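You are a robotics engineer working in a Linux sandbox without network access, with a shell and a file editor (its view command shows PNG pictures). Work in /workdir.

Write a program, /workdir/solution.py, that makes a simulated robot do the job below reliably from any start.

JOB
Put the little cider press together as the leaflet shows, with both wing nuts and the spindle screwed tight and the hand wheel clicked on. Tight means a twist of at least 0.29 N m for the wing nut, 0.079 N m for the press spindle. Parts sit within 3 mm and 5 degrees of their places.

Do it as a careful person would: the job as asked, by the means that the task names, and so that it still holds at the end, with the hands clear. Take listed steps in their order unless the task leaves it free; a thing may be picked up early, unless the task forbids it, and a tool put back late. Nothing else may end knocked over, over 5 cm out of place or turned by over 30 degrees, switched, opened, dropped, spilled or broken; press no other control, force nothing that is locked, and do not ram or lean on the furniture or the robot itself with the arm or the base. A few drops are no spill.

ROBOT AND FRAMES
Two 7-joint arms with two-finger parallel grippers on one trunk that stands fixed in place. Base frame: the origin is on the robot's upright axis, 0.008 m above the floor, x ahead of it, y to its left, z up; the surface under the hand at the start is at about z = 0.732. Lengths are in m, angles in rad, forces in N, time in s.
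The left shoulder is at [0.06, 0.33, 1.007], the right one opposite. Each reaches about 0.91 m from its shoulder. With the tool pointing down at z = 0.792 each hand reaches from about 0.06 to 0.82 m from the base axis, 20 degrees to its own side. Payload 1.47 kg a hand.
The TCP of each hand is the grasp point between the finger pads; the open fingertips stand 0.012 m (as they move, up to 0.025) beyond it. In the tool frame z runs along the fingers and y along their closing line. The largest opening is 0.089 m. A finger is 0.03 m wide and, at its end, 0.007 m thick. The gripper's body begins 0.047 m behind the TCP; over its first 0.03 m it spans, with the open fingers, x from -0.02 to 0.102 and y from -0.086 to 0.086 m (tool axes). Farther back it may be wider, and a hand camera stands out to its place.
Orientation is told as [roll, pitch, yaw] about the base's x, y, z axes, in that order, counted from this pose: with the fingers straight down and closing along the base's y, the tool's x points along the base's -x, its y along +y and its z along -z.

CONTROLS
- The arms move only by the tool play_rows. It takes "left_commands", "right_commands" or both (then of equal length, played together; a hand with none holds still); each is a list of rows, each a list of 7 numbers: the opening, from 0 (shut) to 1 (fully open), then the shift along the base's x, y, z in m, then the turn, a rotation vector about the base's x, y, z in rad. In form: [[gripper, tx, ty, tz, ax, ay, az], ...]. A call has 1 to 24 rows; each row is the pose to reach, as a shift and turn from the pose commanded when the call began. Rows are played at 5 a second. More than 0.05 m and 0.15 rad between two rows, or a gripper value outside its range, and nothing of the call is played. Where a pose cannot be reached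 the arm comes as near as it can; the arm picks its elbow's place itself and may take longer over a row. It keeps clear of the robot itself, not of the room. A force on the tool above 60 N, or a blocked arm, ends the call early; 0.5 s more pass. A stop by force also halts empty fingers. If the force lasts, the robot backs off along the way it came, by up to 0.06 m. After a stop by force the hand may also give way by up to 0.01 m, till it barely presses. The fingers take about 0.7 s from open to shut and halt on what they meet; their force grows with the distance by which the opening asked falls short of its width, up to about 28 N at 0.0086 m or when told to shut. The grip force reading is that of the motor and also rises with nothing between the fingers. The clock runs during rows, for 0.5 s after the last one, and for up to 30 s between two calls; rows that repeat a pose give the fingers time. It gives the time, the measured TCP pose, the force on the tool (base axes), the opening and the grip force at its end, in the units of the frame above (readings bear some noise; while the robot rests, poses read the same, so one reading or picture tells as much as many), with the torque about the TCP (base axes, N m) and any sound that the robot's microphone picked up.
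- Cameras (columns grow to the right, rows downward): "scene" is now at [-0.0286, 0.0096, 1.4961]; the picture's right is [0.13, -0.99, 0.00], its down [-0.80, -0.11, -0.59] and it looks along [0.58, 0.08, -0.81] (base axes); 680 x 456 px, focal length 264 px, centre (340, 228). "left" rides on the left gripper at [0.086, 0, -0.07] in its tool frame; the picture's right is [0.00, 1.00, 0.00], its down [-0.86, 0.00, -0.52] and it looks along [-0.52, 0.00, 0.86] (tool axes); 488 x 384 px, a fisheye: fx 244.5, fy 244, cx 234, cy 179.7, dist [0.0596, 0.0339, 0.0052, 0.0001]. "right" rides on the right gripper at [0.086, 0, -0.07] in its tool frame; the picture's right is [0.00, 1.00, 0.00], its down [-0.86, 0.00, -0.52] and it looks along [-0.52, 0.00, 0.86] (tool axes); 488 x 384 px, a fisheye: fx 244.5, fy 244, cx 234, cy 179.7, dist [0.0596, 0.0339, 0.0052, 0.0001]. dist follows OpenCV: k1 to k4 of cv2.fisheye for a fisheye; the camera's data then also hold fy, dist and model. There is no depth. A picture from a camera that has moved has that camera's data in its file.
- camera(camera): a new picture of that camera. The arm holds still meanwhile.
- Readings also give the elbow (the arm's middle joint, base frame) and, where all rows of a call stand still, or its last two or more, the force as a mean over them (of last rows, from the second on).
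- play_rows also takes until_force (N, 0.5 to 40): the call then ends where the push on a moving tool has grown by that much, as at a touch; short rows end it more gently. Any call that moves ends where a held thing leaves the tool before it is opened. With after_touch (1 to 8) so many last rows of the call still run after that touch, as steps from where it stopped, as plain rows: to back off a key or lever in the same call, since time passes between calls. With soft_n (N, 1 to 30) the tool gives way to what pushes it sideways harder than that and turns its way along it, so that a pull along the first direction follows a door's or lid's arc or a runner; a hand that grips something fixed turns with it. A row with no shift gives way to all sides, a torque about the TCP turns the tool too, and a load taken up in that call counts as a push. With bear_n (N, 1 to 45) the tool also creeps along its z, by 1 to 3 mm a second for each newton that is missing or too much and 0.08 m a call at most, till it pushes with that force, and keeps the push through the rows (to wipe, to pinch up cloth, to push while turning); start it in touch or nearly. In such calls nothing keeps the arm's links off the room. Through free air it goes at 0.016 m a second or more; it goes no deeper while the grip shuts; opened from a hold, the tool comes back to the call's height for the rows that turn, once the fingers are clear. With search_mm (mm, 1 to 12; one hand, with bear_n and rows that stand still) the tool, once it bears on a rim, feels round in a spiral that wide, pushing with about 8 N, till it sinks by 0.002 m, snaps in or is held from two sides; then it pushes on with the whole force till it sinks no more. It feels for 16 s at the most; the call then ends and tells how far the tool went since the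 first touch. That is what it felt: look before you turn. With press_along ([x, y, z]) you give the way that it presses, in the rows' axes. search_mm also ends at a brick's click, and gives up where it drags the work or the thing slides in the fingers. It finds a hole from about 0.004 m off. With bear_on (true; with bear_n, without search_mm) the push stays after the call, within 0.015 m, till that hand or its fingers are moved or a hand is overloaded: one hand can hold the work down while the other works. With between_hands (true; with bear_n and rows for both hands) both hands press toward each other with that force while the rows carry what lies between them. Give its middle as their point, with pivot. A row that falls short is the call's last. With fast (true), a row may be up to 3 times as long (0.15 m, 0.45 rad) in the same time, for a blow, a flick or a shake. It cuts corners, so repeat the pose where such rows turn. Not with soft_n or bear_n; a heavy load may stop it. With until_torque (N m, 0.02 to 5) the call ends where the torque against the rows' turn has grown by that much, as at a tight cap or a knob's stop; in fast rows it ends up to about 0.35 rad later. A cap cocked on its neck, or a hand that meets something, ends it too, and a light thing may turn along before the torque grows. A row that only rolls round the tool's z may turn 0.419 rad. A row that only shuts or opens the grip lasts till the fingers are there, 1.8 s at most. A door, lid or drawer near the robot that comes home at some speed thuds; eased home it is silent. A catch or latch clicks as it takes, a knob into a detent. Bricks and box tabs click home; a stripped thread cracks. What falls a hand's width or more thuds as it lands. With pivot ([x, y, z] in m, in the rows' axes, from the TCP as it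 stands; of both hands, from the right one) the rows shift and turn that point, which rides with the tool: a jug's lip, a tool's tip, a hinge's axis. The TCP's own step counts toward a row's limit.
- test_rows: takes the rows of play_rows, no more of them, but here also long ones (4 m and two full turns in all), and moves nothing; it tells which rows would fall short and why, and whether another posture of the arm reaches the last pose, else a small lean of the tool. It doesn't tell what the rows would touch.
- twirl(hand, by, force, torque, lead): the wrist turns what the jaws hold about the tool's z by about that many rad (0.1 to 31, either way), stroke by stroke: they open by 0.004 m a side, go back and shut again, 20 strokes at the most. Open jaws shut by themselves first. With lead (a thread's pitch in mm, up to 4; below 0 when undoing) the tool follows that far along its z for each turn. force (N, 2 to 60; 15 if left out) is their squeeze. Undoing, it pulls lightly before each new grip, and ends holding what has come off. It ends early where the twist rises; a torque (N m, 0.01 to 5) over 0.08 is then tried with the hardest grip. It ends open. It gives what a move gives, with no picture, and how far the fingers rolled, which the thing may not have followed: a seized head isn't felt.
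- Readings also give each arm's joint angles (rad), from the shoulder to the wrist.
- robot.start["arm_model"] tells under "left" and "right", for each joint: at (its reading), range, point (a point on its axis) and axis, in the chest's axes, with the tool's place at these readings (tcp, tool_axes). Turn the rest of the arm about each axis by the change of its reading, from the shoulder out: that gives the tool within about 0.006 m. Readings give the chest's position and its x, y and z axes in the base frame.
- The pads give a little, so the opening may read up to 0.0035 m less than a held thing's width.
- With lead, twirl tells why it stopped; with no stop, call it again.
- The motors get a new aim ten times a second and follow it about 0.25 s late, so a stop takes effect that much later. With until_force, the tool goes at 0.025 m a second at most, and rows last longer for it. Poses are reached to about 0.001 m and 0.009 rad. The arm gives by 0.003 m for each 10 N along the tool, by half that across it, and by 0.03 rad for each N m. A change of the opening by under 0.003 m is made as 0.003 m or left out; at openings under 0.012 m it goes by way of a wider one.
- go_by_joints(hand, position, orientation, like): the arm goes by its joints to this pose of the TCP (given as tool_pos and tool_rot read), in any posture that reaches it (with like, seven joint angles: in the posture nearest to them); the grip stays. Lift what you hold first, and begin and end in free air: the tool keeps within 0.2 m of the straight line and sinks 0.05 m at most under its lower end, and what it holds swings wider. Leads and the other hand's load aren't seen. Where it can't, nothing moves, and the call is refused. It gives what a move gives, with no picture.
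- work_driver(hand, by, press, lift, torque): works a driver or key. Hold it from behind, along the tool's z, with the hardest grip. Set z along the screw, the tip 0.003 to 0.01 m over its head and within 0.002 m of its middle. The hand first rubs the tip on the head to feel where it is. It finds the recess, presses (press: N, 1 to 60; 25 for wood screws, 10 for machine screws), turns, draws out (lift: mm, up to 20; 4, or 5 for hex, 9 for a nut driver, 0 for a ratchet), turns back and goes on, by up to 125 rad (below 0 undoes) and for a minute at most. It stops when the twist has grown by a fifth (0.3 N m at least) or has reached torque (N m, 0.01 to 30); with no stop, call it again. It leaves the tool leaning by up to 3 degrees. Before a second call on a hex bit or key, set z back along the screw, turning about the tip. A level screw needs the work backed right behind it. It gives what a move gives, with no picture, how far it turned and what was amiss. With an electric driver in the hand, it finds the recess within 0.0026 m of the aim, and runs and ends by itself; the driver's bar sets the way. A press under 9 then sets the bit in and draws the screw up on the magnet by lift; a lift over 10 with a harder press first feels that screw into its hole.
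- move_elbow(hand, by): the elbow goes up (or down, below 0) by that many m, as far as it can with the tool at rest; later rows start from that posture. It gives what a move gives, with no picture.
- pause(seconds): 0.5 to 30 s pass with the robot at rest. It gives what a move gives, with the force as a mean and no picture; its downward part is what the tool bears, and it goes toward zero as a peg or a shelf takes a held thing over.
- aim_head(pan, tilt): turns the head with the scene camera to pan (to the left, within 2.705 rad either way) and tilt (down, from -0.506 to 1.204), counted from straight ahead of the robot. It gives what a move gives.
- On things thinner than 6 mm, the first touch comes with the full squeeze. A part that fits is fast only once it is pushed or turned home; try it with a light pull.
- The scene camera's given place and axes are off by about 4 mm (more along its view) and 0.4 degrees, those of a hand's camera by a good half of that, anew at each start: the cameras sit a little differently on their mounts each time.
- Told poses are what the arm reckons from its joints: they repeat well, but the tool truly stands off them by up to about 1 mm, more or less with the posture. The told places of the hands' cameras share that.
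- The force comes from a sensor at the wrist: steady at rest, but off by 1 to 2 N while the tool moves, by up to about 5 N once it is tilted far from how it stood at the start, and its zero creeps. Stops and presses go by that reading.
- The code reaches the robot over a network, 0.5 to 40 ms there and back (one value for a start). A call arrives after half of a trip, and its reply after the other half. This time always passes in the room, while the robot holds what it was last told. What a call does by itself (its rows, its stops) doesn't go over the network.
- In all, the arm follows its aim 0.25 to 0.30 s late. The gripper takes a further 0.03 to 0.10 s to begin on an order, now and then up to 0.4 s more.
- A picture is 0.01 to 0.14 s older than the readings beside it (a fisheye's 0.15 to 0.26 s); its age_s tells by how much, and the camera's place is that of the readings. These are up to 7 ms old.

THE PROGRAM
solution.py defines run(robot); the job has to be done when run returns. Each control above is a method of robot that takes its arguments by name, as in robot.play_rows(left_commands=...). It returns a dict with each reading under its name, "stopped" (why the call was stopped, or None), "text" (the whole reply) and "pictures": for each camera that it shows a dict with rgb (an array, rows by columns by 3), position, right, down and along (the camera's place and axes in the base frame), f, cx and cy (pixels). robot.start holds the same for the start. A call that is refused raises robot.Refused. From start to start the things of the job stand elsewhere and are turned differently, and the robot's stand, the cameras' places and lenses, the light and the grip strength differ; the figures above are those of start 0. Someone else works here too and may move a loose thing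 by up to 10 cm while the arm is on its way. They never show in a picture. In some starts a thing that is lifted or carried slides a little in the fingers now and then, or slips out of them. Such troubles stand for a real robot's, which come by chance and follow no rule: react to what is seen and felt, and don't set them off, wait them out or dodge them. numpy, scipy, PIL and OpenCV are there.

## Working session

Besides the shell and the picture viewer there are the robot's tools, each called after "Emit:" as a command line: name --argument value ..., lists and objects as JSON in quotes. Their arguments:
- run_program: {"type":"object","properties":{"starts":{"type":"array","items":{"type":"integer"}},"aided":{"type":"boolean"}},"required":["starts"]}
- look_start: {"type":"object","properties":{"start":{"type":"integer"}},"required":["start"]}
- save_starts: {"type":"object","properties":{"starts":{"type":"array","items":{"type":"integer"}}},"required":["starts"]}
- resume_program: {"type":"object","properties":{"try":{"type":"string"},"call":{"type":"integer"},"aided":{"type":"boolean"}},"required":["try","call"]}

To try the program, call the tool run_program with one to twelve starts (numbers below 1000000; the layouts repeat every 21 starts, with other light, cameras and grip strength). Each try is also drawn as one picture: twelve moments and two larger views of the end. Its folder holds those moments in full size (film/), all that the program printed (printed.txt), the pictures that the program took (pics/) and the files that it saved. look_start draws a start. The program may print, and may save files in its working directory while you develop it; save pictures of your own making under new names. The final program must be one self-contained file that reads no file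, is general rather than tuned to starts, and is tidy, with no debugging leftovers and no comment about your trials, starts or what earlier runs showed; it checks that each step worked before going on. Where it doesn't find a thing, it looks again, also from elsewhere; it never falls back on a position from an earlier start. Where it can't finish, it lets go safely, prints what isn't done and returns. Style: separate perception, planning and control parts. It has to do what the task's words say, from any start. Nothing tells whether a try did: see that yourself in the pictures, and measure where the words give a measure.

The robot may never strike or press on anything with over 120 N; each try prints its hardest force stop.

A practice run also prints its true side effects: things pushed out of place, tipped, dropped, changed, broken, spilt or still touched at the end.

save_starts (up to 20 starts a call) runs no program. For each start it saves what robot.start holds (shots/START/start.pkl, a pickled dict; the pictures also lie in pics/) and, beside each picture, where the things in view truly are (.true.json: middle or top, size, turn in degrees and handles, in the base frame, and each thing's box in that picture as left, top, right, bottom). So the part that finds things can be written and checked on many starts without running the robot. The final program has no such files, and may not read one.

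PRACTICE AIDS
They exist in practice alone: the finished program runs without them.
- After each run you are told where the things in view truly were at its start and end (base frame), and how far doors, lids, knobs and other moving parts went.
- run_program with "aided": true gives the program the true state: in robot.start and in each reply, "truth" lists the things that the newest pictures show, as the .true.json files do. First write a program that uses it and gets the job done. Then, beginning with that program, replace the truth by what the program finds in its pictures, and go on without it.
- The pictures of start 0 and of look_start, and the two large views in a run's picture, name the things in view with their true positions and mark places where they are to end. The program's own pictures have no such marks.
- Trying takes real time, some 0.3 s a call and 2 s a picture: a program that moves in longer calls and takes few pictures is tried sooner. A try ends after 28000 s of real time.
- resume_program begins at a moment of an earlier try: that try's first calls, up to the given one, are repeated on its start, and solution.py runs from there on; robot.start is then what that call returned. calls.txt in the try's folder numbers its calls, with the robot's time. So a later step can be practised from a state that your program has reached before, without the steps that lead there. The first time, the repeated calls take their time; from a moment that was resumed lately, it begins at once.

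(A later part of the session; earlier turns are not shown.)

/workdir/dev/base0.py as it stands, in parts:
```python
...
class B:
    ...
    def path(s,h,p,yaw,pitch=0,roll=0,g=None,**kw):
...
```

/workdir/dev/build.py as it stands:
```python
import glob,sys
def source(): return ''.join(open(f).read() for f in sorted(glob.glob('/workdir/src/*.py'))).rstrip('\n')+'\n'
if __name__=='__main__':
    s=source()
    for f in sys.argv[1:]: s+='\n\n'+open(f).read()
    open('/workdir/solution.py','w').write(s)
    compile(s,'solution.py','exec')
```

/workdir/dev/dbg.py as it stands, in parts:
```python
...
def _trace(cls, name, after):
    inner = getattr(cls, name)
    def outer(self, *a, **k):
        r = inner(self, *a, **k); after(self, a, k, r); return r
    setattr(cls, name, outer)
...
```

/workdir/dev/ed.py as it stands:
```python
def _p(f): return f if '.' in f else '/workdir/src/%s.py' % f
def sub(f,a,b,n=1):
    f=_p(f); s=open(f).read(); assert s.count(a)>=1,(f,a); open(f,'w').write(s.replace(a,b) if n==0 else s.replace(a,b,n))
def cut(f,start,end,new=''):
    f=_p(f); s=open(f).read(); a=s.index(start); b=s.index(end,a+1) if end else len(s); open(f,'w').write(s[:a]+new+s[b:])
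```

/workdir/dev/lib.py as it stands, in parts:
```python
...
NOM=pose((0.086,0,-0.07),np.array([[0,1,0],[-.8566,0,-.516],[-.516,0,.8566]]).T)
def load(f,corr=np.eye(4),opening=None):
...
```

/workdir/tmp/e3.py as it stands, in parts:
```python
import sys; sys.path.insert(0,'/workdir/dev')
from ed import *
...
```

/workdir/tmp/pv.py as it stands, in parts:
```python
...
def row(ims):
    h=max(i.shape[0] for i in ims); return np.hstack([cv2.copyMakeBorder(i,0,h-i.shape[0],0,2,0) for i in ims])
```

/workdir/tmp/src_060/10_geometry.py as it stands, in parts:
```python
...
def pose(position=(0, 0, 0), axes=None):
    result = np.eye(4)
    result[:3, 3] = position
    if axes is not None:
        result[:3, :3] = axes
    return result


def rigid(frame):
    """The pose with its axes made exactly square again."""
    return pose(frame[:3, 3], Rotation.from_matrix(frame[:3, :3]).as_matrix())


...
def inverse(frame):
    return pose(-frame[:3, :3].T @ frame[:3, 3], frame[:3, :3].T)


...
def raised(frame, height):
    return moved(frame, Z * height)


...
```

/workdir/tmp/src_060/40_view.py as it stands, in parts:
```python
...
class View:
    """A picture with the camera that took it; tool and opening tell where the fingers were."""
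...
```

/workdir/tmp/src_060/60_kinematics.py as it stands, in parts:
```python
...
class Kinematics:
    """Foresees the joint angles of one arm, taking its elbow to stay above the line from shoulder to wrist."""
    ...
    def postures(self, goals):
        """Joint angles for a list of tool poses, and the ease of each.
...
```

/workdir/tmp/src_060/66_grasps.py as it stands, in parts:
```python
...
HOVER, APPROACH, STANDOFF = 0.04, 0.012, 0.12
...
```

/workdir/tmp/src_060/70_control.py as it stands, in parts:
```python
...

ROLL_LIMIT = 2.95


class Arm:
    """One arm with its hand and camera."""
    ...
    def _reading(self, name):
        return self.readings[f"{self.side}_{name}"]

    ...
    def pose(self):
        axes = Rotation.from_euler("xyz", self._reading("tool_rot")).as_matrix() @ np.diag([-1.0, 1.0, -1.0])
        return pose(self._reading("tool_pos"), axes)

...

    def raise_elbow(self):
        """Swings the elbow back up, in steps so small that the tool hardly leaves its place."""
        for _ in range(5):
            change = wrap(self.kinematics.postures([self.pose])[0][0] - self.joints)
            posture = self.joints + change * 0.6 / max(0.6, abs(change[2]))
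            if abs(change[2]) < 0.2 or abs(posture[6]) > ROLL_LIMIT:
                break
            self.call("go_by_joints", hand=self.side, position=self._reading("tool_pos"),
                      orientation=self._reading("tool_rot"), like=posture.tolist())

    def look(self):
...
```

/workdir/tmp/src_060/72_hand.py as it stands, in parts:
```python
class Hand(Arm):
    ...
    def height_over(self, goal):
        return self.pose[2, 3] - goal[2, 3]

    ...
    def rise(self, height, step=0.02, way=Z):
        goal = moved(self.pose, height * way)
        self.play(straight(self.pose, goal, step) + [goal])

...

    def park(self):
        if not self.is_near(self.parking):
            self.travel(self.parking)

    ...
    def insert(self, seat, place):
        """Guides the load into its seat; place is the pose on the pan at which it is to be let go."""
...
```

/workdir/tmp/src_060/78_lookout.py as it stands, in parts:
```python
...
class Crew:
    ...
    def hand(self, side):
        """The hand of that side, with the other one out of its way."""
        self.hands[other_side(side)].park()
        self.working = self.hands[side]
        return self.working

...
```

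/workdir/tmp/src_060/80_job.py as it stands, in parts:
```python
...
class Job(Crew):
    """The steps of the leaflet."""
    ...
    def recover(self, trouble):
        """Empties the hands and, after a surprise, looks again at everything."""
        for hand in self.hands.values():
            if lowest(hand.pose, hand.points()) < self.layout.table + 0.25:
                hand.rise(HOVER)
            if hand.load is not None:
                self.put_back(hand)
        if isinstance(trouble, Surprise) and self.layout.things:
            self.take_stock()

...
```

Emit:
run_program --starts '[218,219,220,221,222,223,224,225,226,227,228,229]'

```text
start 218: the program ran to its end; ended at 1852 s after 922 calls; force stops 0; side effects: none; picture: runs/060_start218/film.png
truly, at the start (base frame, m): press pan middle [0.509, -0.037, 0.851], turned 86.0 degrees; oak stave middle [0.706, 0.342, 0.805], turned -97.0 degrees; oak stave middle [0.761, 0.336, 0.805], turned -97.0 degrees; oak stave middle [0.701, 0.301, 0.805], turned -97.0 degrees; oak stave middle [0.756, 0.294, 0.805], turned -97.0 degrees; oak stave middle [0.696, 0.259, 0.805], turned -97.0 degrees; oak stave middle [0.752, 0.252, 0.805], turned -97.0 degrees; oak stave middle [0.691, 0.217, 0.805], turned -97.0 degrees; oak stave middle [0.747, 0.211, 0.805], turned -97.0 degrees; oak stave middle [0.686, 0.175, 0.805], turned -97.0 degrees; oak stave middle [0.742, 0.169, 0.805], turned -97.0 degrees; oak stave middle [0.682, 0.134, 0.805], turned -97.0 degrees; oak stave middle [0.737, 0.127, 0.805], turned -97.0 degrees; drain plate middle [0.435, 0.396, 0.755], turned -81.0 degrees; basket hoop middle [0.526, 0.204, 0.755], turned -92.0 degrees; press ram middle [0.609, -0.243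, 0.804], turned -93.0 degrees
truly, at the end (base frame, m): press pan middle [0.509, -0.037, 0.851], turned 86.0 degrees; oak stave middle [0.455, 0.013, 0.825], turned 131.0 degrees; oak stave middle [0.433, -0.049, 0.825], turned -169.0 degrees; oak stave middle [0.477, -0.099, 0.825], turned -109.0 degrees; oak stave middle [0.435, -0.015, 0.825], turned -19.0 degrees; oak stave middle [0.485, 0.028, 0.825], turned -79.0 degrees; oak stave middle [0.448, -0.08, 0.825], turned -139.0 degrees; oak stave middle [0.52, 0.026, 0.825], turned -109.0 degrees; oak stave middle [0.541, -0.086, 0.825], turned 131.0 degrees; oak stave middle [0.511, -0.102, 0.825], turned 101.0 degrees; oak stave middle [0.563, -0.024, 0.825], turned -169.0 degrees; oak stave middle [0.548, 0.007, 0.825], turned -139.0 degrees; oak stave middle [0.56, -0.058, 0.825], turned -20.0 degrees; basket hoop middle [0.498, -0.036, 0.867], turned -81.0 degrees; press ram middle [0.497, -0.037, 0.84], turned -97.0 degrees; press crossbar middle [0.498, -0.037, 0.934], turned -94.0 degrees
The cider press is put together.

start 219: the program ran to its end; ended at 1980 s after 963 calls; force stops 0; side effects: none; picture: runs/060_start219/film.png
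truly, at the start (base frame, m): press pan middle [0.607, 0.048, 0.838], turned -85.0 degrees; oak stave middle [0.674, 0.478, 0.792], turned -91.0 degrees; oak stave middle [0.73, 0.478, 0.792], turned -91.0 degrees; oak stave middle [0.673, 0.436, 0.792], turned -91.0 degrees; oak stave middle [0.729, 0.436, 0.792], turned -91.0 degrees; oak stave middle [0.673, 0.394, 0.792], turned -91.0 degrees; oak stave middle [0.729, 0.394, 0.792], turned -91.0 degrees; oak stave middle [0.672, 0.352, 0.792], turned -91.0 degrees; oak stave middle [0.728, 0.352, 0.792], turned -91.0 degrees; oak stave middle [0.671, 0.31, 0.792], turned -91.0 degrees; oak stave middle [0.727, 0.31, 0.792], turned -91.0 degrees; oak stave middle [0.671, 0.268, 0.792], turned -91.0 degrees; oak stave middle [0.727, 0.268, 0.792], turned -91.0 degrees; drain plate middle [0.362, 0.476, 0.742], turned -66.0 degrees; basket hoop middle [0.469, 0.292, 0.742], turned -179.0 degrees; press ram middle [0.644, -0.147, 0.791], turned -83.0 degrees
truly, at the end (base frame, m): press pan middle [0.508, 0.017, 0.838], turned -84.0 degrees; oak stave middle [0.561, 0.07, 0.812], turned -129.0 degrees; oak stave middle [0.585, 0.008, 0.812], turned -9.0 degrees; oak stave middle [0.468, 0.061, 0.812], turned 141.0 degrees; oak stave middle [0.457, -0.004, 0.812], turned -159.0 degrees; oak stave middle [0.542, -0.043, 0.812], turned -70.0 degrees; oak stave middle [0.581, 0.042, 0.812], turned -159.0 degrees; oak stave middle [0.53, 0.084, 0.812], turned -99.0 degrees; oak stave middle [0.57, -0.023, 0.812], turned -39.0 degrees; oak stave middle [0.496, 0.08, 0.812], turned -69.0 degrees; oak stave middle [0.477, -0.033, 0.812], turned -129.0 degrees; oak stave middle [0.509, -0.047, 0.812], turned -99.0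 degrees; oak stave middle [0.454, 0.029, 0.812], turned -9.0 degrees; basket hoop middle [0.519, 0.018, 0.854], turned 171.0 degrees; press ram middle [0.52, 0.018, 0.827], turned -77.0 degrees; press crossbar middle [0.519, 0.018, 0.921], turned 96.0 degrees
Trouble: the nut has slipped out of the fingers.
The cider press is put together.

start 220: the program ran to its end; ended at 1880 s after 895 calls; force stops 0; side effects: none; picture: runs/060_start220/film.png
truly, at the start (base frame, m): press pan middle [0.585, 0.089, 0.842], turned -93.0 degrees; oak stave middle [0.673, 0.478, 0.796], turned -93.0 degrees; oak stave middle [0.729, 0.475, 0.796], turned -93.0 degrees; oak stave middle [0.671, 0.436, 0.796], turned -93.0 degrees; oak stave middle [0.727, 0.433, 0.796], turned -93.0 degrees; oak stave middle [0.669, 0.394, 0.796], turned -93.0 degrees; oak stave middle [0.725, 0.391, 0.796], turned -93.0 degrees; oak stave middle [0.667, 0.352, 0.796], turned -93.0 degrees; oak stave middle [0.723, 0.349, 0.796], turned -93.0 degrees; oak stave middle [0.665, 0.31, 0.796], turned -93.0 degrees; oak stave middle [0.721, 0.307, 0.796], turned -93.0 degrees; oak stave middle [0.663, 0.268, 0.796], turned -93.0 degrees; oak stave middle [0.719, 0.265, 0.796], turned -93.0 degrees; drain plate middle [0.544, 0.519, 0.746], turned 159.0 degrees; basket hoop middle [0.532, 0.324, 0.746], turned -90.0 degrees; press ram middle [0.378, -0.192, 0.795], turned 63.0 degrees
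truly, at the end (base frame, m): press pan middle [0.496, 0.015, 0.842], turned -94.0 degrees; oak stave middle [0.557, 0.058, 0.816], turned -139.0 degrees; oak stave middle [0.57, -0.006, 0.816], turned 162.0 degrees; oak stave middle [0.464, 0.065, 0.816], turned 131.0 degrees; oak stave middle [0.443, 0.002, 0.816], turned -168.0 degrees; oak stave middle [0.521, -0.05, 0.816], turned -79.0 degrees; oak stave middle [0.573, 0.027, 0.816], turned -168.0 degrees; oak stave middle [0.486, -0.048, 0.816], turned -109.0 degrees; oak stave middle [0.445, 0.036, 0.816], turned -18.0 degrees; oak stave middle [0.495, 0.079, 0.816], turned -79.0 degrees; oak stave middle [0.458, -0.028, 0.816], turned -139.0 degrees; oak stave middle [0.529, 0.077, 0.816], turned -108.0 degrees; oak stave middle [0.551, -0.035, 0.816], turned -49.0 degrees; drain plate middle [0.508, 0.014, 0.776], turned 156.0 degrees; basket hoop middle [0.508, 0.015, 0.858], turned -79.0 degrees; press ram middle [0.508, 0.014, 0.831], turned 59.0 degrees
The cider press is put together.

start 221: the program ran to its end; ended at 1941 s after 964 calls; force stops 0; side effects: none; picture: runs/060_start221/film.png
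truly, at the start (base frame, m): press pan middle [0.672, 0.052, 0.856], turned -91.0 degrees; oak stave middle [0.64, 0.467, 0.81], turned -74.0 degrees; oak stave middle [0.694, 0.482, 0.81], turned -74.0 degrees; oak stave middle [0.651, 0.426, 0.81], turned -74.0 degrees; oak stave middle [0.705, 0.442, 0.81], turned -74.0 degrees; oak stave middle [0.663, 0.386, 0.81], turned -74.0 degrees; oak stave middle [0.717, 0.401, 0.81], turned -74.0 degrees; oak stave middle [0.675, 0.346, 0.81], turned -74.0 degrees; oak stave middle [0.728, 0.361, 0.81], turned -74.0 degrees; oak stave middle [0.686, 0.305, 0.81], turned -74.0 degrees; oak stave middle [0.74, 0.321, 0.81], turned -74.0 degrees; oak stave middle [0.698, 0.265, 0.81], turned -74.0 degrees; oak stave middle [0.751, 0.28, 0.81], turned -74.0 degrees; drain plate middle [0.478, 0.49, 0.76], turned -110.0 degrees; basket hoop middle [0.492, 0.288, 0.76], turned -8.0 degrees; press ram middle [0.677, -0.172, 0.809], turned -84.0 degrees
truly, at the end (base frame, m): press pan middle [0.443, 0.039, 0.856], turned -92.0 degrees; oak stave middle [0.44, 0.102, 0.83], turned -77.0 degrees; oak stave middle [0.406, -0.006, 0.83], turned -137.0 degrees; oak stave middle [0.474, 0.102, 0.83], turned -107.0 degrees; oak stave middle [0.5, -0.01, 0.83], turned -47.0 degrees; oak stave middle [0.436, -0.025, 0.83], turned -107.0 degrees; oak stave middle [0.392, 0.058, 0.83], turned -17.0 degrees; oak stave middle [0.47, -0.026, 0.83], turned -77.0 degrees; oak stave middle [0.519, 0.054, 0.83], turned 13.0 degrees; oak stave middle [0.41, 0.087, 0.83], turned -47.0 degrees; oak stave middle [0.391, 0.024, 0.83], turned -167.0 degrees; oak stave middle [0.503, 0.083, 0.83], turned -137.0 degrees; oak stave middle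 [0.518, 0.019, 0.83], turned -17.0 degrees; basket hoop middle [0.455, 0.039, 0.872], turned -25.0 degrees; press ram middle [0.455, 0.039, 0.845], turned -86.0 degrees; press crossbar middle [0.455, 0.039, 0.939], turned -92.0 degrees
Trouble: the plate has slipped out of the fingers.
The cider press is put together.

start 222: the program ran to its end; ended at 2306 s after 1101 calls; force stops 0; side effects: none; picture: runs/060_start222/film.png
truly, at the start (base frame, m): press pan middle [0.683, 0.095, 0.842], turned -83.0 degrees; oak stave middle [0.688, 0.487, 0.796], turned -81.0 degrees; oak stave middle [0.743, 0.495, 0.796], turned -81.0 degrees; oak stave middle [0.695, 0.445, 0.796], turned -81.0 degrees; oak stave middle [0.75, 0.454, 0.796], turned -81.0 degrees; oak stave middle [0.701, 0.404, 0.796], turned -81.0 degrees; oak stave middle [0.757, 0.413, 0.796], turned -81.0 degrees; oak stave middle [0.708, 0.362, 0.796], turned -81.0 degrees; oak stave middle [0.763, 0.371, 0.796], turned -81.0 degrees; oak stave middle [0.715, 0.321, 0.796], turned -81.0 degrees; oak stave middle [0.77, 0.33, 0.796], turned -81.0 degrees; oak stave middle [0.721, 0.279, 0.796], turned -81.0 degrees; oak stave middle [0.777, 0.288, 0.796], turned -81.0 degrees; drain plate middle [0.475, 0.541, 0.746], turned -10.0 degrees; basket hoop middle [0.557, 0.365, 0.747], turned -78.0 degrees; press ram middle [0.715, -0.108, 0.795], turned -76.0 degrees
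truly, at the end (base frame, m): press pan middle [0.448, 0.058, 0.842], turned -86.0 degrees; oak stave middle [0.447, -0.006, 0.816], turned -101.0 degrees; oak stave middle [0.395, 0.071, 0.816], turned -12.0 degrees; oak stave middle [0.438, 0.122, 0.816], turned -71.0 degrees; oak stave middle [0.416, 0.009, 0.816], turned -131.0 degrees; oak stave middle [0.473, 0.124, 0.816], turned -101.0 degrees; oak stave middle [0.509, 0.016, 0.816], turned 139.0 degrees; oak stave middle [0.481, -0.003, 0.816], turned -71.0 degrees; oak stave middle [0.522, 0.08, 0.816], turned -161.0 degrees; oak stave middle [0.41, 0.103, 0.816], turned 139.0 degrees; oak stave middle [0.398, 0.038, 0.816], turned -162.0 degrees; oak stave middle [0.503, 0.108, 0.816], turned -131.0 degrees; oak stave middle [0.525, 0.046, 0.816], turned -11.0 degrees; drain plate middle [0.46, 0.059, 0.776], turned -6.0 degrees; basket hoop middle [0.46, 0.059, 0.859], turned -86.0 degrees; press ram middle [0.459, 0.059, 0.831], turned -75.0 degrees
Trouble: the stave has slipped out of the fingers.
Trouble: the fingers did not get hold of the stave.
The cider press is put together.

start 223: the program ran to its end; ended at 1908 s after 1008 calls; force stops 0; side effects: none; picture: runs/060_start223/film.png
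truly, at the start (base frame, m): press pan middle [0.615, 0.051, 0.852], turned 107.0 degrees; oak stave middle [0.647, 0.485, 0.806], turned -73.0 degrees; oak stave middle [0.701, 0.501, 0.806], turned -73.0 degrees; oak stave middle [0.659, 0.445, 0.806], turned -73.0 degrees; oak stave middle [0.712, 0.461, 0.806], turned -73.0 degrees; oak stave middle [0.671, 0.405, 0.806], turned -73.0 degrees; oak stave middle [0.724, 0.421, 0.806], turned -73.0 degrees; oak stave middle [0.683, 0.365, 0.806], turned -73.0 degrees; oak stave middle [0.736, 0.381, 0.806], turned -73.0 degrees; oak stave middle [0.695, 0.324, 0.806], turned -73.0 degrees; oak stave middle [0.748, 0.34, 0.806], turned -73.0 degrees; oak stave middle [0.707, 0.284, 0.806], turned -73.0 degrees; oak stave middle [0.76, 0.3, 0.806], turned -73.0 degrees; drain plate middle [0.392, 0.418, 0.756], turned -145.0 degrees; basket hoop middle [0.556, 0.278, 0.757], turned -79.0 degrees; press ram middle [0.717, -0.149, 0.805], turned -76.0 degrees
truly, at the end (base frame, m): press pan middle [0.501, 0.037, 0.852], turned 109.0 degrees; oak stave middle [0.454, 0.088, 0.826], turned -56.0 degrees; oak stave middle [0.461, -0.026, 0.826], turned -116.0 degrees; oak stave middle [0.486, 0.099, 0.826], turned -86.0 degrees; oak stave middle [0.55, 0.004, 0.826], turned -26.0 degrees; oak stave middle [0.496, -0.033, 0.826], turned -85.0 degrees; oak stave middle [0.425, 0.028, 0.826], turned 4.0 degrees; oak stave middle [0.528, -0.021, 0.826], turned -56.0 degrees; oak stave middle [0.545, 0.07, 0.826], turned -146.0 degrees; oak stave middle [0.431, 0.061, 0.826], turned 154.0 degrees; oak stave middle [0.436, -0.005, 0.826], turned -146.0 degrees; oak stave middle [0.519, 0.092, 0.826], turned -116.0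 degrees; oak stave middle [0.557, 0.038, 0.826], turned -176.0 degrees; basket hoop middle [0.49, 0.033, 0.869], turned -71.0 degrees; press ram middle [0.491, 0.032, 0.841], turned -87.0 degrees; press crossbar middle [0.491, 0.034, 0.935], turned 109.0 degrees
Trouble: the hoop is not where it was.
Trouble: the fingers met something on their way to the spindle.
Trouble: no free way leads there.
Trouble: no free way leads there.
Trouble: no free way leads there.
Trouble: no free way leads there.
Trouble: no free way leads there.
Trouble: no free way leads there.
Trouble: no free way leads there.
Trouble: no free way leads there.
Trouble: no free way leads there.
Trouble: no free way leads there.
Trouble: no free way leads there.
Trouble: no free way leads there.
Trouble: no free way leads there.
Trouble: no free way leads there.
Trouble: no free way leads there.
Trouble: no free way leads there.
Trouble: no free way leads there.
Trouble: no free way leads there.
Trouble: no free way leads there.
Trouble: no free way leads there.
Trouble: no free way leads there.
Trouble: no free way leads there.
Trouble: no free way leads there.
Trouble: no free way leads there.
Trouble: no free way leads there.
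Trouble: no free way leads there.
Trouble: no free way leads there.
Trouble: no free way leads there.
Trouble: no free way leads there.
Trouble: no free way leads there.
The hands could not be withdrawn.
Not done: screwing the spindle tight; mounting the wheel; clicking the wheel on.

start 224: the program ran to its end; ended at 1903 s after 953 calls; force stops 0; side effects: none; picture: runs/060_start224/film.png
truly, at the start (base frame, m): press pan middle [0.64, 0.038, 0.839], turned -83.0 degrees; oak stave middle [0.634, 0.447, 0.793], turned -68.0 degrees; oak stave middle [0.685, 0.468, 0.793], turned -68.0 degrees; oak stave middle [0.649, 0.408, 0.793], turned -68.0 degrees; oak stave middle [0.701, 0.429, 0.793], turned -68.0 degrees; oak stave middle [0.665, 0.369, 0.793], turned -68.0 degrees; oak stave middle [0.717, 0.39, 0.793], turned -68.0 degrees; oak stave middle [0.681, 0.33, 0.793], turned -68.0 degrees; oak stave middle [0.733, 0.351, 0.793], turned -68.0 degrees; oak stave middle [0.696, 0.291, 0.793], turned -68.0 degrees; oak stave middle [0.748, 0.312, 0.793], turned -68.0 degrees; oak stave middle [0.712, 0.252, 0.793], turned -68.0 degrees; oak stave middle [0.764, 0.273, 0.793], turned -68.0 degrees; drain plate middle [0.361, 0.414, 0.743], turned 94.0 degrees; basket hoop middle [0.493, 0.27, 0.744], turned 105.0 degrees; press ram middle [0.781, -0.159, 0.792], turned -4.0 degrees
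truly, at the end (base frame, m): press pan middle [0.501, 0.017, 0.839], turned -84.0 degrees; oak stave middle [0.489, 0.08, 0.813], turned -69.0 degrees; oak stave middle [0.554, 0.069, 0.813], turned -129.0 degrees; oak stave middle [0.524, 0.083, 0.813], turned -99.0 degrees; oak stave middle [0.472, -0.032, 0.813], turned -129.0 degrees; oak stave middle [0.503, -0.046, 0.813], turned -99.0 degrees; oak stave middle [0.448, 0.028, 0.813], turned -9.0 degrees; oak stave middle [0.536, -0.043, 0.813], turned -69.0 degrees; oak stave middle [0.574, 0.041, 0.813], turned 21.0 degrees; oak stave middle [0.461, 0.06, 0.813], turned -39.0 degrees; oak stave middle [0.451, -0.005, 0.813], turned -159.0 degrees; oak stave middle [0.564, -0.023, 0.813], turned -40.0 degrees; oak stave middle [0.578, 0.008, 0.813], turned -9.0 degrees; basket hoop middle [0.513, 0.02, 0.856], turned 96.0 degrees; press ram middle [0.512, 0.019, 0.828], turned 1.0 degrees; press crossbar middle [0.513, 0.018, 0.922], turned -84.0 degrees
The cider press is put together.

start 225: the program ran to its end; ended at 2103 s after 1003 calls; force stops 0; side effects: none; picture: runs/060_start225/film.png
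truly, at the start (base frame, m): press pan middle [0.593, -0.01, 0.845], turned -92.0 degrees; oak stave middle [0.689, 0.394, 0.799], turned -88.0 degrees; oak stave middle [0.745, 0.396, 0.799], turned -88.0 degrees; oak stave middle [0.691, 0.352, 0.799], turned -88.0 degrees; oak stave middle [0.747, 0.354, 0.799], turned -88.0 degrees; oak stave middle [0.693, 0.31, 0.799], turned -88.0 degrees; oak stave middle [0.749, 0.312, 0.799], turned -88.0 degrees; oak stave middle [0.694, 0.268, 0.799], turned -88.0 degrees; oak stave middle [0.75, 0.27, 0.799], turned -88.0 degrees; oak stave middle [0.696, 0.226, 0.799], turned -88.0 degrees; oak stave middle [0.752, 0.228, 0.799], turned -88.0 degrees; oak stave middle [0.697, 0.184, 0.799], turned -88.0 degrees; oak stave middle [0.753, 0.186, 0.799], turned -88.0 degrees; drain plate middle [0.471, 0.425, 0.749], turned 73.0 degrees; basket hoop middle [0.546, 0.224, 0.749], turned -92.0 degrees; press ram middle [0.659, -0.215, 0.798], turned -96.0 degrees
truly, at the end (base frame, m): press pan middle [0.495, -0.016, 0.845], turned -91.0 degrees; oak stave middle [0.526, 0.047, 0.819], turned -107.0 degrees; oak stave middle [0.552, -0.064, 0.819], turned -46.0 degrees; oak stave middle [0.492, 0.048, 0.819], turned -76.0 degrees; oak stave middle [0.459, -0.062, 0.819], turned -136.0 degrees; oak stave middle [0.488, -0.08, 0.819], turned -107.0 degrees; oak stave middle [0.443, 0.002, 0.819], turned -16.0 degrees; oak stave middle [0.523, -0.081, 0.819], turned -76.0 degrees; oak stave middle [0.57, -0.001, 0.819], turned -166.0 degrees; oak stave middle [0.461, 0.031, 0.819], turned 133.0 degrees; oak stave middle [0.443, -0.032, 0.819], turned -166.0 degrees; oak stave middle [0.555, 0.029, 0.819], turned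 -136.0 degrees; oak stave middle [0.57, -0.035, 0.819], turned 164.0 degrees; drain plate middle [0.507, -0.015, 0.779], turned 71.0 degrees; basket hoop middle [0.507, -0.016, 0.861], turned -78.0 degrees; press ram middle [0.506, -0.015, 0.834], turned -97.0 degrees
Trouble: the nut has slipped out of the fingers.
The cider press is put together.

start 226: the program ran to its end; ended at 2372 s after 1184 calls; force stops 0; side effects: none; picture: runs/060_start226/film.png
truly, at the start (base frame, m): press pan middle [0.568, 0.155, 0.848], turned -88.0 degrees; oak stave middle [0.663, 0.545, 0.802], turned -81.0 degrees; oak stave middle [0.718, 0.553, 0.802], turned -81.0 degrees; oak stave middle [0.669, 0.503, 0.802], turned -81.0 degrees; oak stave middle [0.725, 0.512, 0.802], turned -81.0 degrees; oak stave middle [0.676, 0.462, 0.802], turned -81.0 degrees; oak stave middle [0.731, 0.471, 0.802], turned -81.0 degrees; oak stave middle [0.683, 0.42, 0.802], turned -81.0 degrees; oak stave middle [0.738, 0.429, 0.802], turned -81.0 degrees; oak stave middle [0.689, 0.379, 0.802], turned -81.0 degrees; oak stave middle [0.745, 0.388, 0.802], turned -81.0 degrees; oak stave middle [0.696, 0.337, 0.802], turned -81.0 degrees; oak stave middle [0.751, 0.346, 0.802], turned -81.0 degrees; drain plate middle [0.539, 0.604, 0.752], turned -154.0 degrees; basket hoop middle [0.471, 0.426, 0.752], turned 101.0 degrees; press ram middle [0.625, -0.041, 0.801], turned -88.0 degrees
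truly, at the end (base frame, m): press pan middle [0.436, 0.081, 0.848], turned -89.0 degrees; oak stave middle [0.494, 0.129, 0.822], turned -134.0 degrees; oak stave middle [0.512, 0.066, 0.822], turned 166.0 degrees; oak stave middle [0.466, 0.018, 0.822], turned -74.0 degrees; oak stave middle [0.511, 0.099, 0.822], turned -164.0 degrees; oak stave middle [0.464, 0.145, 0.822], turned -104.0 degrees; oak stave middle [0.496, 0.035, 0.822], turned -44.0 degrees; oak stave middle [0.429, 0.145, 0.822], turned -74.0 degrees; oak stave middle [0.403, 0.033, 0.822], turned -134.0 degrees; oak stave middle [0.432, 0.017, 0.822], turned -104.0 degrees; oak stave middle [0.384, 0.096, 0.822], turned -14.0 degrees; oak stave middle [0.4, 0.126, 0.822], turned -44.0 degrees; oak stave middle [0.385, 0.063, 0.822], turned -164.0 degrees; drain plate middle [0.448, 0.081, 0.782], turned -152.0 degrees; basket hoop middle [0.448, 0.081, 0.864], turned 88.0 degrees; press ram middle [0.447, 0.081, 0.837], turned -86.0 degrees
Trouble: the wheel has slipped out of the fingers.
Trouble: the wheel does not go in.
The cider press is put together.

start 227: the program ran to its end; ended at 2009 s after 979 calls; force stops 0; side effects: none; picture: runs/060_start227/film.png
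truly, at the start (base frame, m): press pan middle [0.626, 0.012, 0.853], turned -90.0 degrees; oak stave middle [0.709, 0.439, 0.807], turned -93.0 degrees; oak stave middle [0.765, 0.435, 0.807], turned -93.0 degrees; oak stave middle [0.707, 0.397, 0.807], turned -93.0 degrees; oak stave middle [0.763, 0.393, 0.807], turned -93.0 degrees; oak stave middle [0.704, 0.355, 0.807], turned -93.0 degrees; oak stave middle [0.76, 0.351, 0.807], turned -93.0 degrees; oak stave middle [0.702, 0.313, 0.807], turned -93.0 degrees; oak stave middle [0.758, 0.31, 0.807], turned -93.0 degrees; oak stave middle [0.699, 0.271, 0.807], turned -93.0 degrees; oak stave middle [0.755, 0.268, 0.807], turned -93.0 degrees; oak stave middle [0.697, 0.229, 0.807], turned -93.0 degrees; oak stave middle [0.753, 0.226, 0.807], turned -93.0 degrees; drain plate middle [0.508, 0.428, 0.757], turned 150.0 degrees; basket hoop middle [0.532, 0.246, 0.758], turned -93.0 degrees; press ram middle [0.616, -0.191, 0.806], turned 95.0 degrees
truly, at the end (base frame, m): press pan middle [0.495, 0.017, 0.853], turned -90.0 degrees; oak stave middle [0.553, 0.063, 0.827], turned -135.0 degrees; oak stave middle [0.57, 0.0, 0.827], turned 166.0 degrees; oak stave middle [0.459, 0.063, 0.827], turned 135.0 degrees; oak stave middle [0.442, -0.001, 0.827], turned -165.0 degrees; oak stave middle [0.489, -0.047, 0.827], turned -105.0 degrees; oak stave middle [0.442, 0.034, 0.827], turned -15.0 degrees; oak stave middle [0.489, 0.081, 0.827], turned -75.0 degrees; oak stave middle [0.459, -0.03, 0.827], turned -135.0 degrees; oak stave middle [0.523, 0.08, 0.827], turned -105.0 degrees; oak stave middle [0.553, -0.029, 0.827], turned 135.0 degrees; oak stave middle [0.524, -0.047, 0.827], turned 106.0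 degrees; oak stave middle [0.57, 0.035, 0.827], turned 15.0 degrees; basket hoop middle [0.506, 0.017, 0.87], turned -108.0 degrees; press ram middle [0.506, 0.017, 0.842], turned 95.0 degrees; press crossbar middle [0.506, 0.016, 0.936], turned -90.0 degrees
Trouble: the beam is not where it was.
Trouble: the wheel has slipped out of the fingers.
The cider press is put together.

start 228: the program ran to its end; ended at 2003 s after 949 calls; force stops 0; side effects: none; picture: runs/060_start228/film.png
truly, at the start (base frame, m): press pan middle [0.621, 0.151, 0.844], turned -81.0 degrees; oak stave middle [0.635, 0.586, 0.798], turned -77.0 degrees; oak stave middle [0.69, 0.599, 0.798], turned -77.0 degrees; oak stave middle [0.645, 0.545, 0.798], turned -77.0 degrees; oak stave middle [0.699, 0.558, 0.798], turned -77.0 degrees; oak stave middle [0.654, 0.504, 0.798], turned -77.0 degrees; oak stave middle [0.709, 0.517, 0.798], turned -77.0 degrees; oak stave middle [0.663, 0.463, 0.798], turned -77.0 degrees; oak stave middle [0.718, 0.476, 0.798], turned -77.0 degrees; oak stave middle [0.673, 0.422, 0.798], turned -77.0 degrees; oak stave middle [0.727, 0.435, 0.798], turned -77.0 degrees; oak stave middle [0.682, 0.381, 0.798], turned -77.0 degrees; oak stave middle [0.737, 0.394, 0.798], turned -77.0 degrees; drain plate middle [0.437, 0.594, 0.748], turned 107.0 degrees; basket hoop middle [0.527, 0.407, 0.748], turned -70.0 degrees; press ram middle [0.777, -0.037, 0.797], turned -71.0 degrees
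truly, at the end (base frame, m): press pan middle [0.434, 0.085, 0.844], turned -78.0 degrees; oak stave middle [0.481, 0.142, 0.818], turned -123.0 degrees; oak stave middle [0.511, 0.083, 0.818], turned -3.0 degrees; oak stave middle [0.476, 0.028, 0.818], turned -63.0 degrees; oak stave middle [0.504, 0.116, 0.818], turned -153.0 degrees; oak stave middle [0.449, 0.153, 0.818], turned -93.0 degrees; oak stave middle [0.501, 0.051, 0.818], turned -33.0 degrees; oak stave middle [0.415, 0.146, 0.818], turned -63.0 degrees; oak stave middle [0.41, 0.032, 0.818], turned -123.0 degrees; oak stave middle [0.442, 0.021, 0.818], turned -93.0 degrees; oak stave middle [0.38, 0.09, 0.818], turned -2.0 degrees; oak stave middle [0.39, 0.122, 0.818], turned 147.0 degrees; oak stave middle [0.386, 0.056, 0.818], turned -153.0 degrees; basket hoop middle [0.445, 0.087, 0.86], turned -72.0 degrees; press ram middle [0.445, 0.087, 0.833], turned -89.0 degrees; press crossbar middle [0.445, 0.087, 0.927], turned -78.0 degrees
The cider press is put together.

start 229: the program ran to its end; ended at 1938 s after 967 calls; force stops 0; side effects: none; picture: runs/060_start229/film.png
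truly, at the start (base frame, m): press pan middle [0.611, 0.021, 0.845], turned -90.0 degrees; oak stave middle [0.713, 0.437, 0.799], turned -95.0 degrees; oak stave middle [0.768, 0.432, 0.799], turned -95.0 degrees; oak stave middle [0.709, 0.396, 0.799], turned -95.0 degrees; oak stave middle [0.764, 0.39, 0.799], turned -95.0 degrees; oak stave middle [0.705, 0.354, 0.799], turned -95.0 degrees; oak stave middle [0.76, 0.349, 0.799], turned -95.0 degrees; oak stave middle [0.701, 0.312, 0.799], turned -95.0 degrees; oak stave middle [0.756, 0.307, 0.799], turned -95.0 degrees; oak stave middle [0.697, 0.27, 0.799], turned -95.0 degrees; oak stave middle [0.753, 0.265, 0.799], turned -95.0 degrees; oak stave middle [0.693, 0.228, 0.799], turned -95.0 degrees; oak stave middle [0.749, 0.223, 0.799], turned -95.0 degrees; drain plate middle [0.463, 0.441, 0.749], turned -169.0 degrees; basket hoop middle [0.478, 0.25, 0.75], turned -86.0 degrees; press ram middle [0.604, -0.195, 0.798], turned -94.0 degrees
truly, at the end (base frame, m): press pan middle [0.495, 0.015, 0.845], turned -89.0 degrees; oak stave middle [0.552, 0.062, 0.819], turned -134.0 degrees; oak stave middle [0.57, -0.002, 0.819], turned 166.0 degrees; oak stave middle [0.459, 0.061, 0.819], turned 136.0 degrees; oak stave middle [0.443, -0.003, 0.819], turned -164.0 degrees; oak stave middle [0.525, -0.048, 0.819], turned 106.0 degrees; oak stave middle [0.57, 0.033, 0.819], turned 16.0 degrees; oak stave middle [0.49, -0.049, 0.819], turned -104.0 degrees; oak stave middle [0.442, 0.031, 0.819], turned -14.0 degrees; oak stave middle [0.488, 0.078, 0.819], turned -74.0 degrees; oak stave middle [0.461, -0.032, 0.819], turned -134.0 degrees; oak stave middle [0.523, 0.079, 0.819], turned -104.0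 degrees; oak stave middle [0.554, -0.031, 0.819], turned -44.0 degrees; basket hoop middle [0.507, 0.015, 0.862], turned -97.0 degrees; press ram middle [0.506, 0.015, 0.834], turned -93.0 degrees; press crossbar middle [0.507, 0.015, 0.928], turned -89.0 degrees
Trouble: the hoop is not where it was.
The cider press is put together.
```

```bash
cd /workdir; tail -30 runs/060_start223/calls.txt | awk '{printf "%s:%s:%s ", $1,$2,substr($4,1,4)}'; ls runs/060_start223/pics/*.png | sed 's/.*\///' | sort -n | tail -8; cat > tmp/t79.py <<'EOF'
from pv import *
run='/workdir/runs/060_start223/pics/'
names=sorted([os.path.basename(f)[:-4] for f in glob.glob(run+'*.png')],key=lambda n:int(n.split('_')[0]))
def tool(n):
    d=json.load(open(run+n+'.json')); d['rgb']=cv2.imread(run+n+'.png')[...,::-1].copy(); return rigid(View(d).frame@inverse(NOM))
base=pickle.load(open('/workdir/shots/13/start.pkl','rb')); K={s:Kinematics(base,s) for s in('left','right')}
if __name__=='__main__':
  for n in names[-8:]:
    t=tool(n); k=K[n.split('_')[1]]; print(n,t[:3,3],t[:3,2],k.postures([t]))
  f=cv2.imread(sorted(glob.glob(run+'../film/*.png'))[-1])
  cv2.imwrite('/workdir/tmp/a.png',row([f]+[cv2.resize(cv2.imread(run+n+'.png'),None,fx=.6,fy=.6) for n in names[-3:]]))
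EOF
python3 tmp/t79.py
```

```text
979:1870.7:play 980:1872.5:play 981:1873.5:play 982:1874.5:play 983:1876.2:play 984:1877.2:play 985:1878.1:play 986:1879.1:play 987:1881.8:play 988:1882.8:play 989:1883.8:play 990:1886.1:play 991:1887.1:play 992:1888.1:play 993:1889.1:play 994:1890.4:play 995:1891.6:play 996:1892.8:play 997:1894.0:play 998:1895.5:play 999:1896.7:play 1000:1898.4:play 1001:1899.2:go_b 1002:1900.0:go_b 1003:1900.8:go_b 1004:1901.6:go_b 1005:1902.4:go_b 1006:1905.8:play 1007:1907.6:play 1008:1907.6:came 993_right.png
999_right.png
1007_right.png
1017_right.png
1021_right.png
1027_right.png
1034_right.png
1070_right.png
993_right [ 0.81 -0.16  0.85] [ 0.34  0.19 -0.92] (array([[ 0.19,  0.92,  0.  ,  1.14,  0.19,  0.72, -0.45]]), array([0.5]))
999_right [ 0.84 -0.15  0.82] [ 0.42  0.38 -0.83] (array([[ 0.17,  1.09,  0.  ,  0.98,  0.54,  0.62, -0.93]]), array([0.4]))
1007_right [ 0.48 -0.37  0.8 ] [ 0.28  0.49 -0.82] (array([[-0.3 ,  0.15,  0.  ,  2.46,  1.07,  0.69, -2.25]]), array([0.47]))
1017_right [ 0.46 -0.4   0.85] [ 0.19  0.34 -0.92] (array([[-0.33, -0.06,  0.  ,  2.51,  0.62,  0.72, -1.86]]), array([0.5]))
1021_right [ 0.47 -0.36  0.86] [-0. -0. -1.] (array([[-0.07, -0.03,  0.  ,  2.4 , -0.  ,  0.78,  0.19]]), array([0.56]))
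1027_right [ 0.48 -0.35  0.81] [ 0.01  0.01 -1.  ] (array([[-0.06,  0.09,  0.  ,  2.43,  0.01,  0.61, -2.34]]), array([0.39]))
1034_right [0.48 0.03 0.99] [1.   0.07 0.  ] (array([[ 1.05,  0.12,  0.  ,  2.4 , -2.07,  1.24,  2.6 ]]), array([0.03]))
1070_right [0.44 0.03 1.06] [ 0.39  0.   -0.92] (array([[ 0.87, -0.05,  0.  ,  1.92, -0.35,  1.03,  1.02]]), array([0.81]))
```

View /workdir/tmp/a.png

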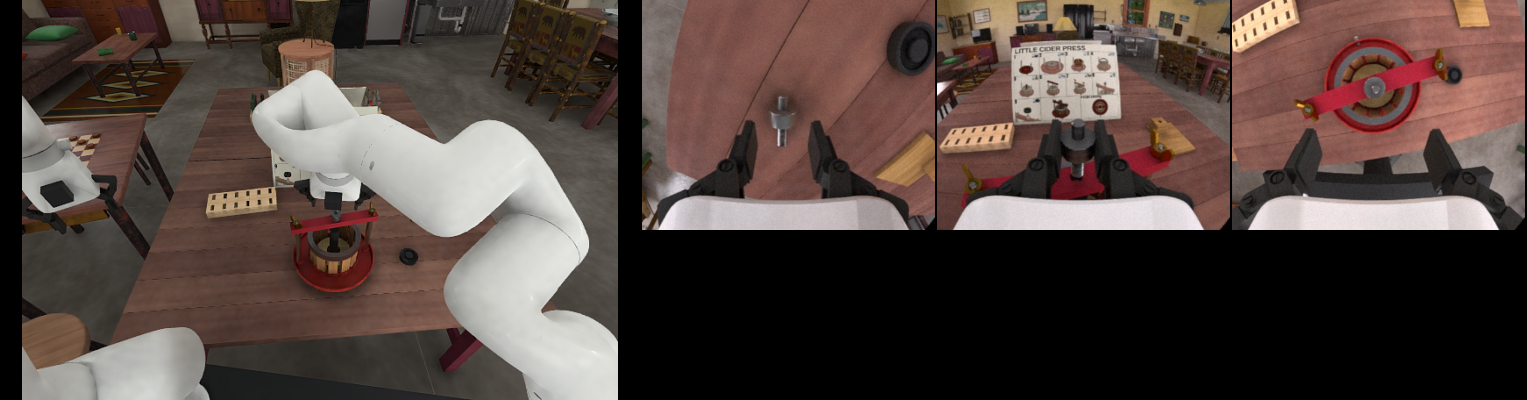

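```bash
cd /workdir && cat > tmp/x.py <<'EOF'
def run(robot):
    np.set_printoptions(precision=2)
    base = _pk.load(open('/workdir/shots/13/start.pkl', 'rb'))
    robot.start = {**base, **{k: v for k, v in robot.start.items() if v is not None}}
    job = Job(robot); h = job.hands['right']
    def tell(): print(h.pose[:3, 3], h.pose[:3, 2], h.joints, *h.kinematics.postures([h.pose]), h._reading('elbow'))
    tell()
    _trace(Arm, 'call', lambda *a: tell())
    h.raise_elbow()
EOF
python3 dev/build.py dev/dbg.py tmp/x.py; sed -n 960,1000p runs/060_start223/calls.txt | awk '{printf "%s:%s:%s ", $1,$2,substr($4,1,4)}'
```

```text
960:1835.8:play 961:1837.1:go_b 962:1842.5:play 963:1846.7:play 964:1847.7:play 965:1847.7:came 966:1848.7:play 967:1851.7:play 968:1853.2:play 969:1854.4:play 970:1860.0:play 971:1862.5:play 972:1862.5:came 973:1864.0:play 974:1864.9:play 975:1866.1:play 976:1867.8:play 977:1868.8:play 978:1869.8:play 979:1870.7:play 980:1872.5:play 981:1873.5:play 982:1874.5:play 983:1876.2:play 984:1877.2:play 985:1878.1:play 986:1879.1:play 987:1881.8:play 988:1882.8:play 989:1883.8:play 990:1886.1:play 991:1887.1:play 992:1888.1:play 993:1889.1:play 994:1890.4:play 995:1891.6:play 996:1892.8:play 997:1894.0:play 998:1895.5:play 999:1896.7:play 1000:1898.4:play 
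```

Emit:
resume_program --try "060_start223" --call 1000

```text
start 223: the program ran to its end; ended at 1902 s after 5 calls; force stops 0; side effects: none; picture: runs/061_start223/film.png
truly, at the start (base frame, m): press pan middle [0.615, 0.051, 0.852], turned 107.0 degrees; oak stave middle [0.647, 0.485, 0.806], turned -73.0 degrees; oak stave middle [0.701, 0.501, 0.806], turned -73.0 degrees; oak stave middle [0.659, 0.445, 0.806], turned -73.0 degrees; oak stave middle [0.712, 0.461, 0.806], turned -73.0 degrees; oak stave middle [0.671, 0.405, 0.806], turned -73.0 degrees; oak stave middle [0.724, 0.421, 0.806], turned -73.0 degrees; oak stave middle [0.683, 0.365, 0.806], turned -73.0 degrees; oak stave middle [0.736, 0.381, 0.806], turned -73.0 degrees; oak stave middle [0.695, 0.324, 0.806], turned -73.0 degrees; oak stave middle [0.748, 0.34, 0.806], turned -73.0 degrees; oak stave middle [0.707, 0.284, 0.806], turned -73.0 degrees; oak stave middle [0.76, 0.3, 0.806], turned -73.0 degrees; drain plate middle [0.392, 0.418, 0.756], turned -145.0 degrees; basket hoop middle [0.556, 0.278, 0.757], turned -79.0 degrees; press ram middle [0.717, -0.149, 0.805], turned -76.0 degrees
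truly, at the end (base frame, m): press pan middle [0.501, 0.037, 0.852], turned 109.0 degrees; oak stave middle [0.454, 0.088, 0.826], turned -56.0 degrees; oak stave middle [0.461, -0.026, 0.826], turned -116.0 degrees; oak stave middle [0.486, 0.099, 0.826], turned -86.0 degrees; oak stave middle [0.55, 0.004, 0.826], turned -26.0 degrees; oak stave middle [0.425, 0.028, 0.826], turned 4.0 degrees; oak stave middle [0.545, 0.07, 0.826], turned -146.0 degrees; oak stave middle [0.519, 0.092, 0.826], turned -116.0 degrees; oak stave middle [0.557, 0.038, 0.826], turned -176.0 degrees; drain plate middle [0.49, 0.033, 0.786], turned -82.0 degrees; basket hoop middle [0.49, 0.033, 0.869], turned -71.0 degrees; press ram middle [0.491, 0.032, 0.841], turned -87.0 degrees; press crossbar middle [0.491, 0.034, 0.935], turned 109.0 degrees; wing nut middle [0.456, 0.131, 0.956], turned 50.0 degrees; wing nut middle [0.525, -0.065, 0.956], turned -168.0 degrees; press spindle middle [0.49, 0.032, 0.953], turned 174.0 degrees
[0.48 0.03 1.06] [ 1.    0.06 -0.03] [-0.89 -1.04  1.84  2.23  1.49 -0.49 -0.21] [[ 1.03 -0.04  0.    2.36 -1.99  1.12  2.39]] [0.11] [-0.064, -0.095, 1.1419]
[0.48 0.03 1.06] [ 1.    0.06 -0.03] [-0.89 -1.06  1.83  2.23  1.5  -0.48 -0.21] [[ 1.03 -0.04  0.    2.36 -1.99  1.12  2.39]] [0.11] [-0.066, -0.094, 1.1381]
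[0.48 0.03 1.06] [ 1.    0.06 -0.03] [-0.88 -1.08  1.82  2.24  1.51 -0.46 -0.2 ] [[ 1.03 -0.04  0.    2.36 -1.99  1.12  2.39]] [0.11] [-0.0689, -0.0931, 1.1328]
[0.48 0.03 1.06] [ 1.    0.06 -0.03] [-0.88 -1.1   1.81  2.24  1.51 -0.44 -0.2 ] [[ 1.03 -0.04  0.    2.36 -1.99  1.12  2.39]] [0.11] [-0.0707, -0.0921, 1.129]
[0.48 0.03 1.06] [ 1.    0.06 -0.03] [-0.87 -1.12  1.8   2.24  1.52 -0.42 -0.19] [[ 1.03 -0.04  0.    2.36 -1.99  1.12  2.39]] [0.11] [-0.0729, -0.0909, 1.1251]
[0.48 0.03 1.06] [ 1.    0.06 -0.03] [-0.87 -1.13  1.79  2.24  1.52 -0.41 -0.19] [[ 1.03 -0.04  0.    2.36 -1.99  1.12  2.39]] [0.11] [-0.0751, -0.0911, 1.121]
   #5 elbow r 1.79
```

```bash
cd /workdir; cat runs/0[34]*/printed.txt | grep -o "elbow [lr] .*" | awk '{a=$3<0?-$3:$3; b=int(a*5)/5; c[b]++} END{for(k in c) print k,c[k]}' | sort -n; python3 - <<'EOF'
import pickle,glob,numpy as np
J=[]
for f in glob.glob('/workdir/runs/0[34]*/calls.pk'):
    h=open(f,'rb')
    try:
        while 1:
            r=pickle.load(h); J.append(r[5])
    except EOFError: pass
J=np.array(J); print(len(J),J.min(0),J.max(0)); print(np.percentile(J[:,5],[.01,.1,1]),np.percentile(np.abs(J[:,2]),[99,99.9,99.99]))
EOF
```

```text
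0 3127
0.2 87
0.4 58
0.6 16
0.8 17
1 2
1.2 4
1.4 12
1.6 20
1.8 10
2 7
66984 [-2.103 -2.023 -2.204  0.33  -2.206 -0.187 -3.021] [2.449 1.564 2.794 3.032 1.847 2.686 2.978]
[-0.077     0.271881  0.48    ] [1.61834   2.094034  2.3716275]
```

```bash
cd /workdir && cat > tmp/e4.py <<'EOF'
import sys; sys.path.insert(0,'/workdir/dev')
from ed import *
sub('70_control','''ROLL_LIMIT = 2.95
''','''ROLL_LIMIT = 2.95
HANGING = np.diag([-1.0, 1.0, -1.0])
''')
sub('70_control','''        axes = Rotation.from_euler("xyz", self._reading("tool_rot")).as_matrix() @ np.diag([-1.0, 1.0, -1.0])
''','''        axes = Rotation.from_euler("xyz", self._reading("tool_rot")).as_matrix() @ HANGING
''')
sub('70_control','''    def raise_elbow(self):
''','''    def go_by_joints(self, goal, posture):
        self.call("go_by_joints", hand=self.side, position=goal[:3, 3].tolist(), like=posture.tolist(),
                  orientation=Rotation.from_matrix(goal[:3, :3] @ HANGING).as_euler("xyz").tolist())

    def raise_elbow(self):
''')
sub('70_control','''            self.call("go_by_joints", hand=self.side, position=self._reading("tool_pos"),
                      orientation=self._reading("tool_rot"), like=posture.tolist())
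''','''            self.go_by_joints(self.pose, posture)
''')
sub('72_hand','''    def park(self):
''','''    def unfold(self):
        """Swings an arm that has got into a posture which the plans don't foresee back, high over everything."""
        goal = raised(self.junction, 0.1)
        foreseen, usual = self.kinematics.postures([self.pose, goal])[0]
        if np.abs(foreseen - self.joints).max() > 1.5:
            self.rise(-self.height_over(goal))
            if self.height_over(goal) > -0.03:
                with contextlib.suppress(Trouble):
                    self.go_by_joints(goal, usual)
                    self.kinematics.dead_ends.clear()

    def park(self):
''')
sub('80_job','''                hand.rise(HOVER)
            if hand.load is not None:''','''                hand.rise(HOVER)
            if isinstance(trouble, (Shortfall, Loss)):
                hand.unfold()
            if hand.load is not None:''')
sub('80_job','"""Empties the hands and, after a surprise, looks again at everything."""','"""Frees the arms, empties the hands and, after a surprise, looks again at everything."""')
EOF
python3 tmp/e4.py; grep -n "diag" src/*.py; cat > tmp/x.py <<'EOF'
def run(robot):
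    np.set_printoptions(precision=2)
    base = _pk.load(open('/workdir/shots/13/start.pkl', 'rb'))
    robot.start = {**base, **{k: v for k, v in robot.start.items() if v is not None}}
    job = Job(robot); h = job.hands['right']
    def tell(): print(h.pose[:3, 3], h.pose[:3, 2], h.joints, *h.kinematics.postures([h.pose]), h._reading('elbow'), h.readings['time'])
    tell()
    inner = Arm.call
    def call(self, c, **k):
        try: r = inner(self, c, **k); tell(); return r
        except Trouble as t: print(t); raise
    Arm.call = call
    h.unfold()
EOF
python3 dev/build.py dev/dbg.py tmp/x.py
```

```text
src/10_geometry.py:154:    return pose(position, rotation(Z * yaw) @ rotation(Y * lean) @ np.diag([-1.0, 1.0, -1.0]))
src/45_fit.py:43:            step = np.linalg.solve(slopes.T @ (slopes * trust[:, None]) + np.diag(stiffness),
src/70_control.py:6:HANGING = np.diag([-1.0, 1.0, -1.0])
```

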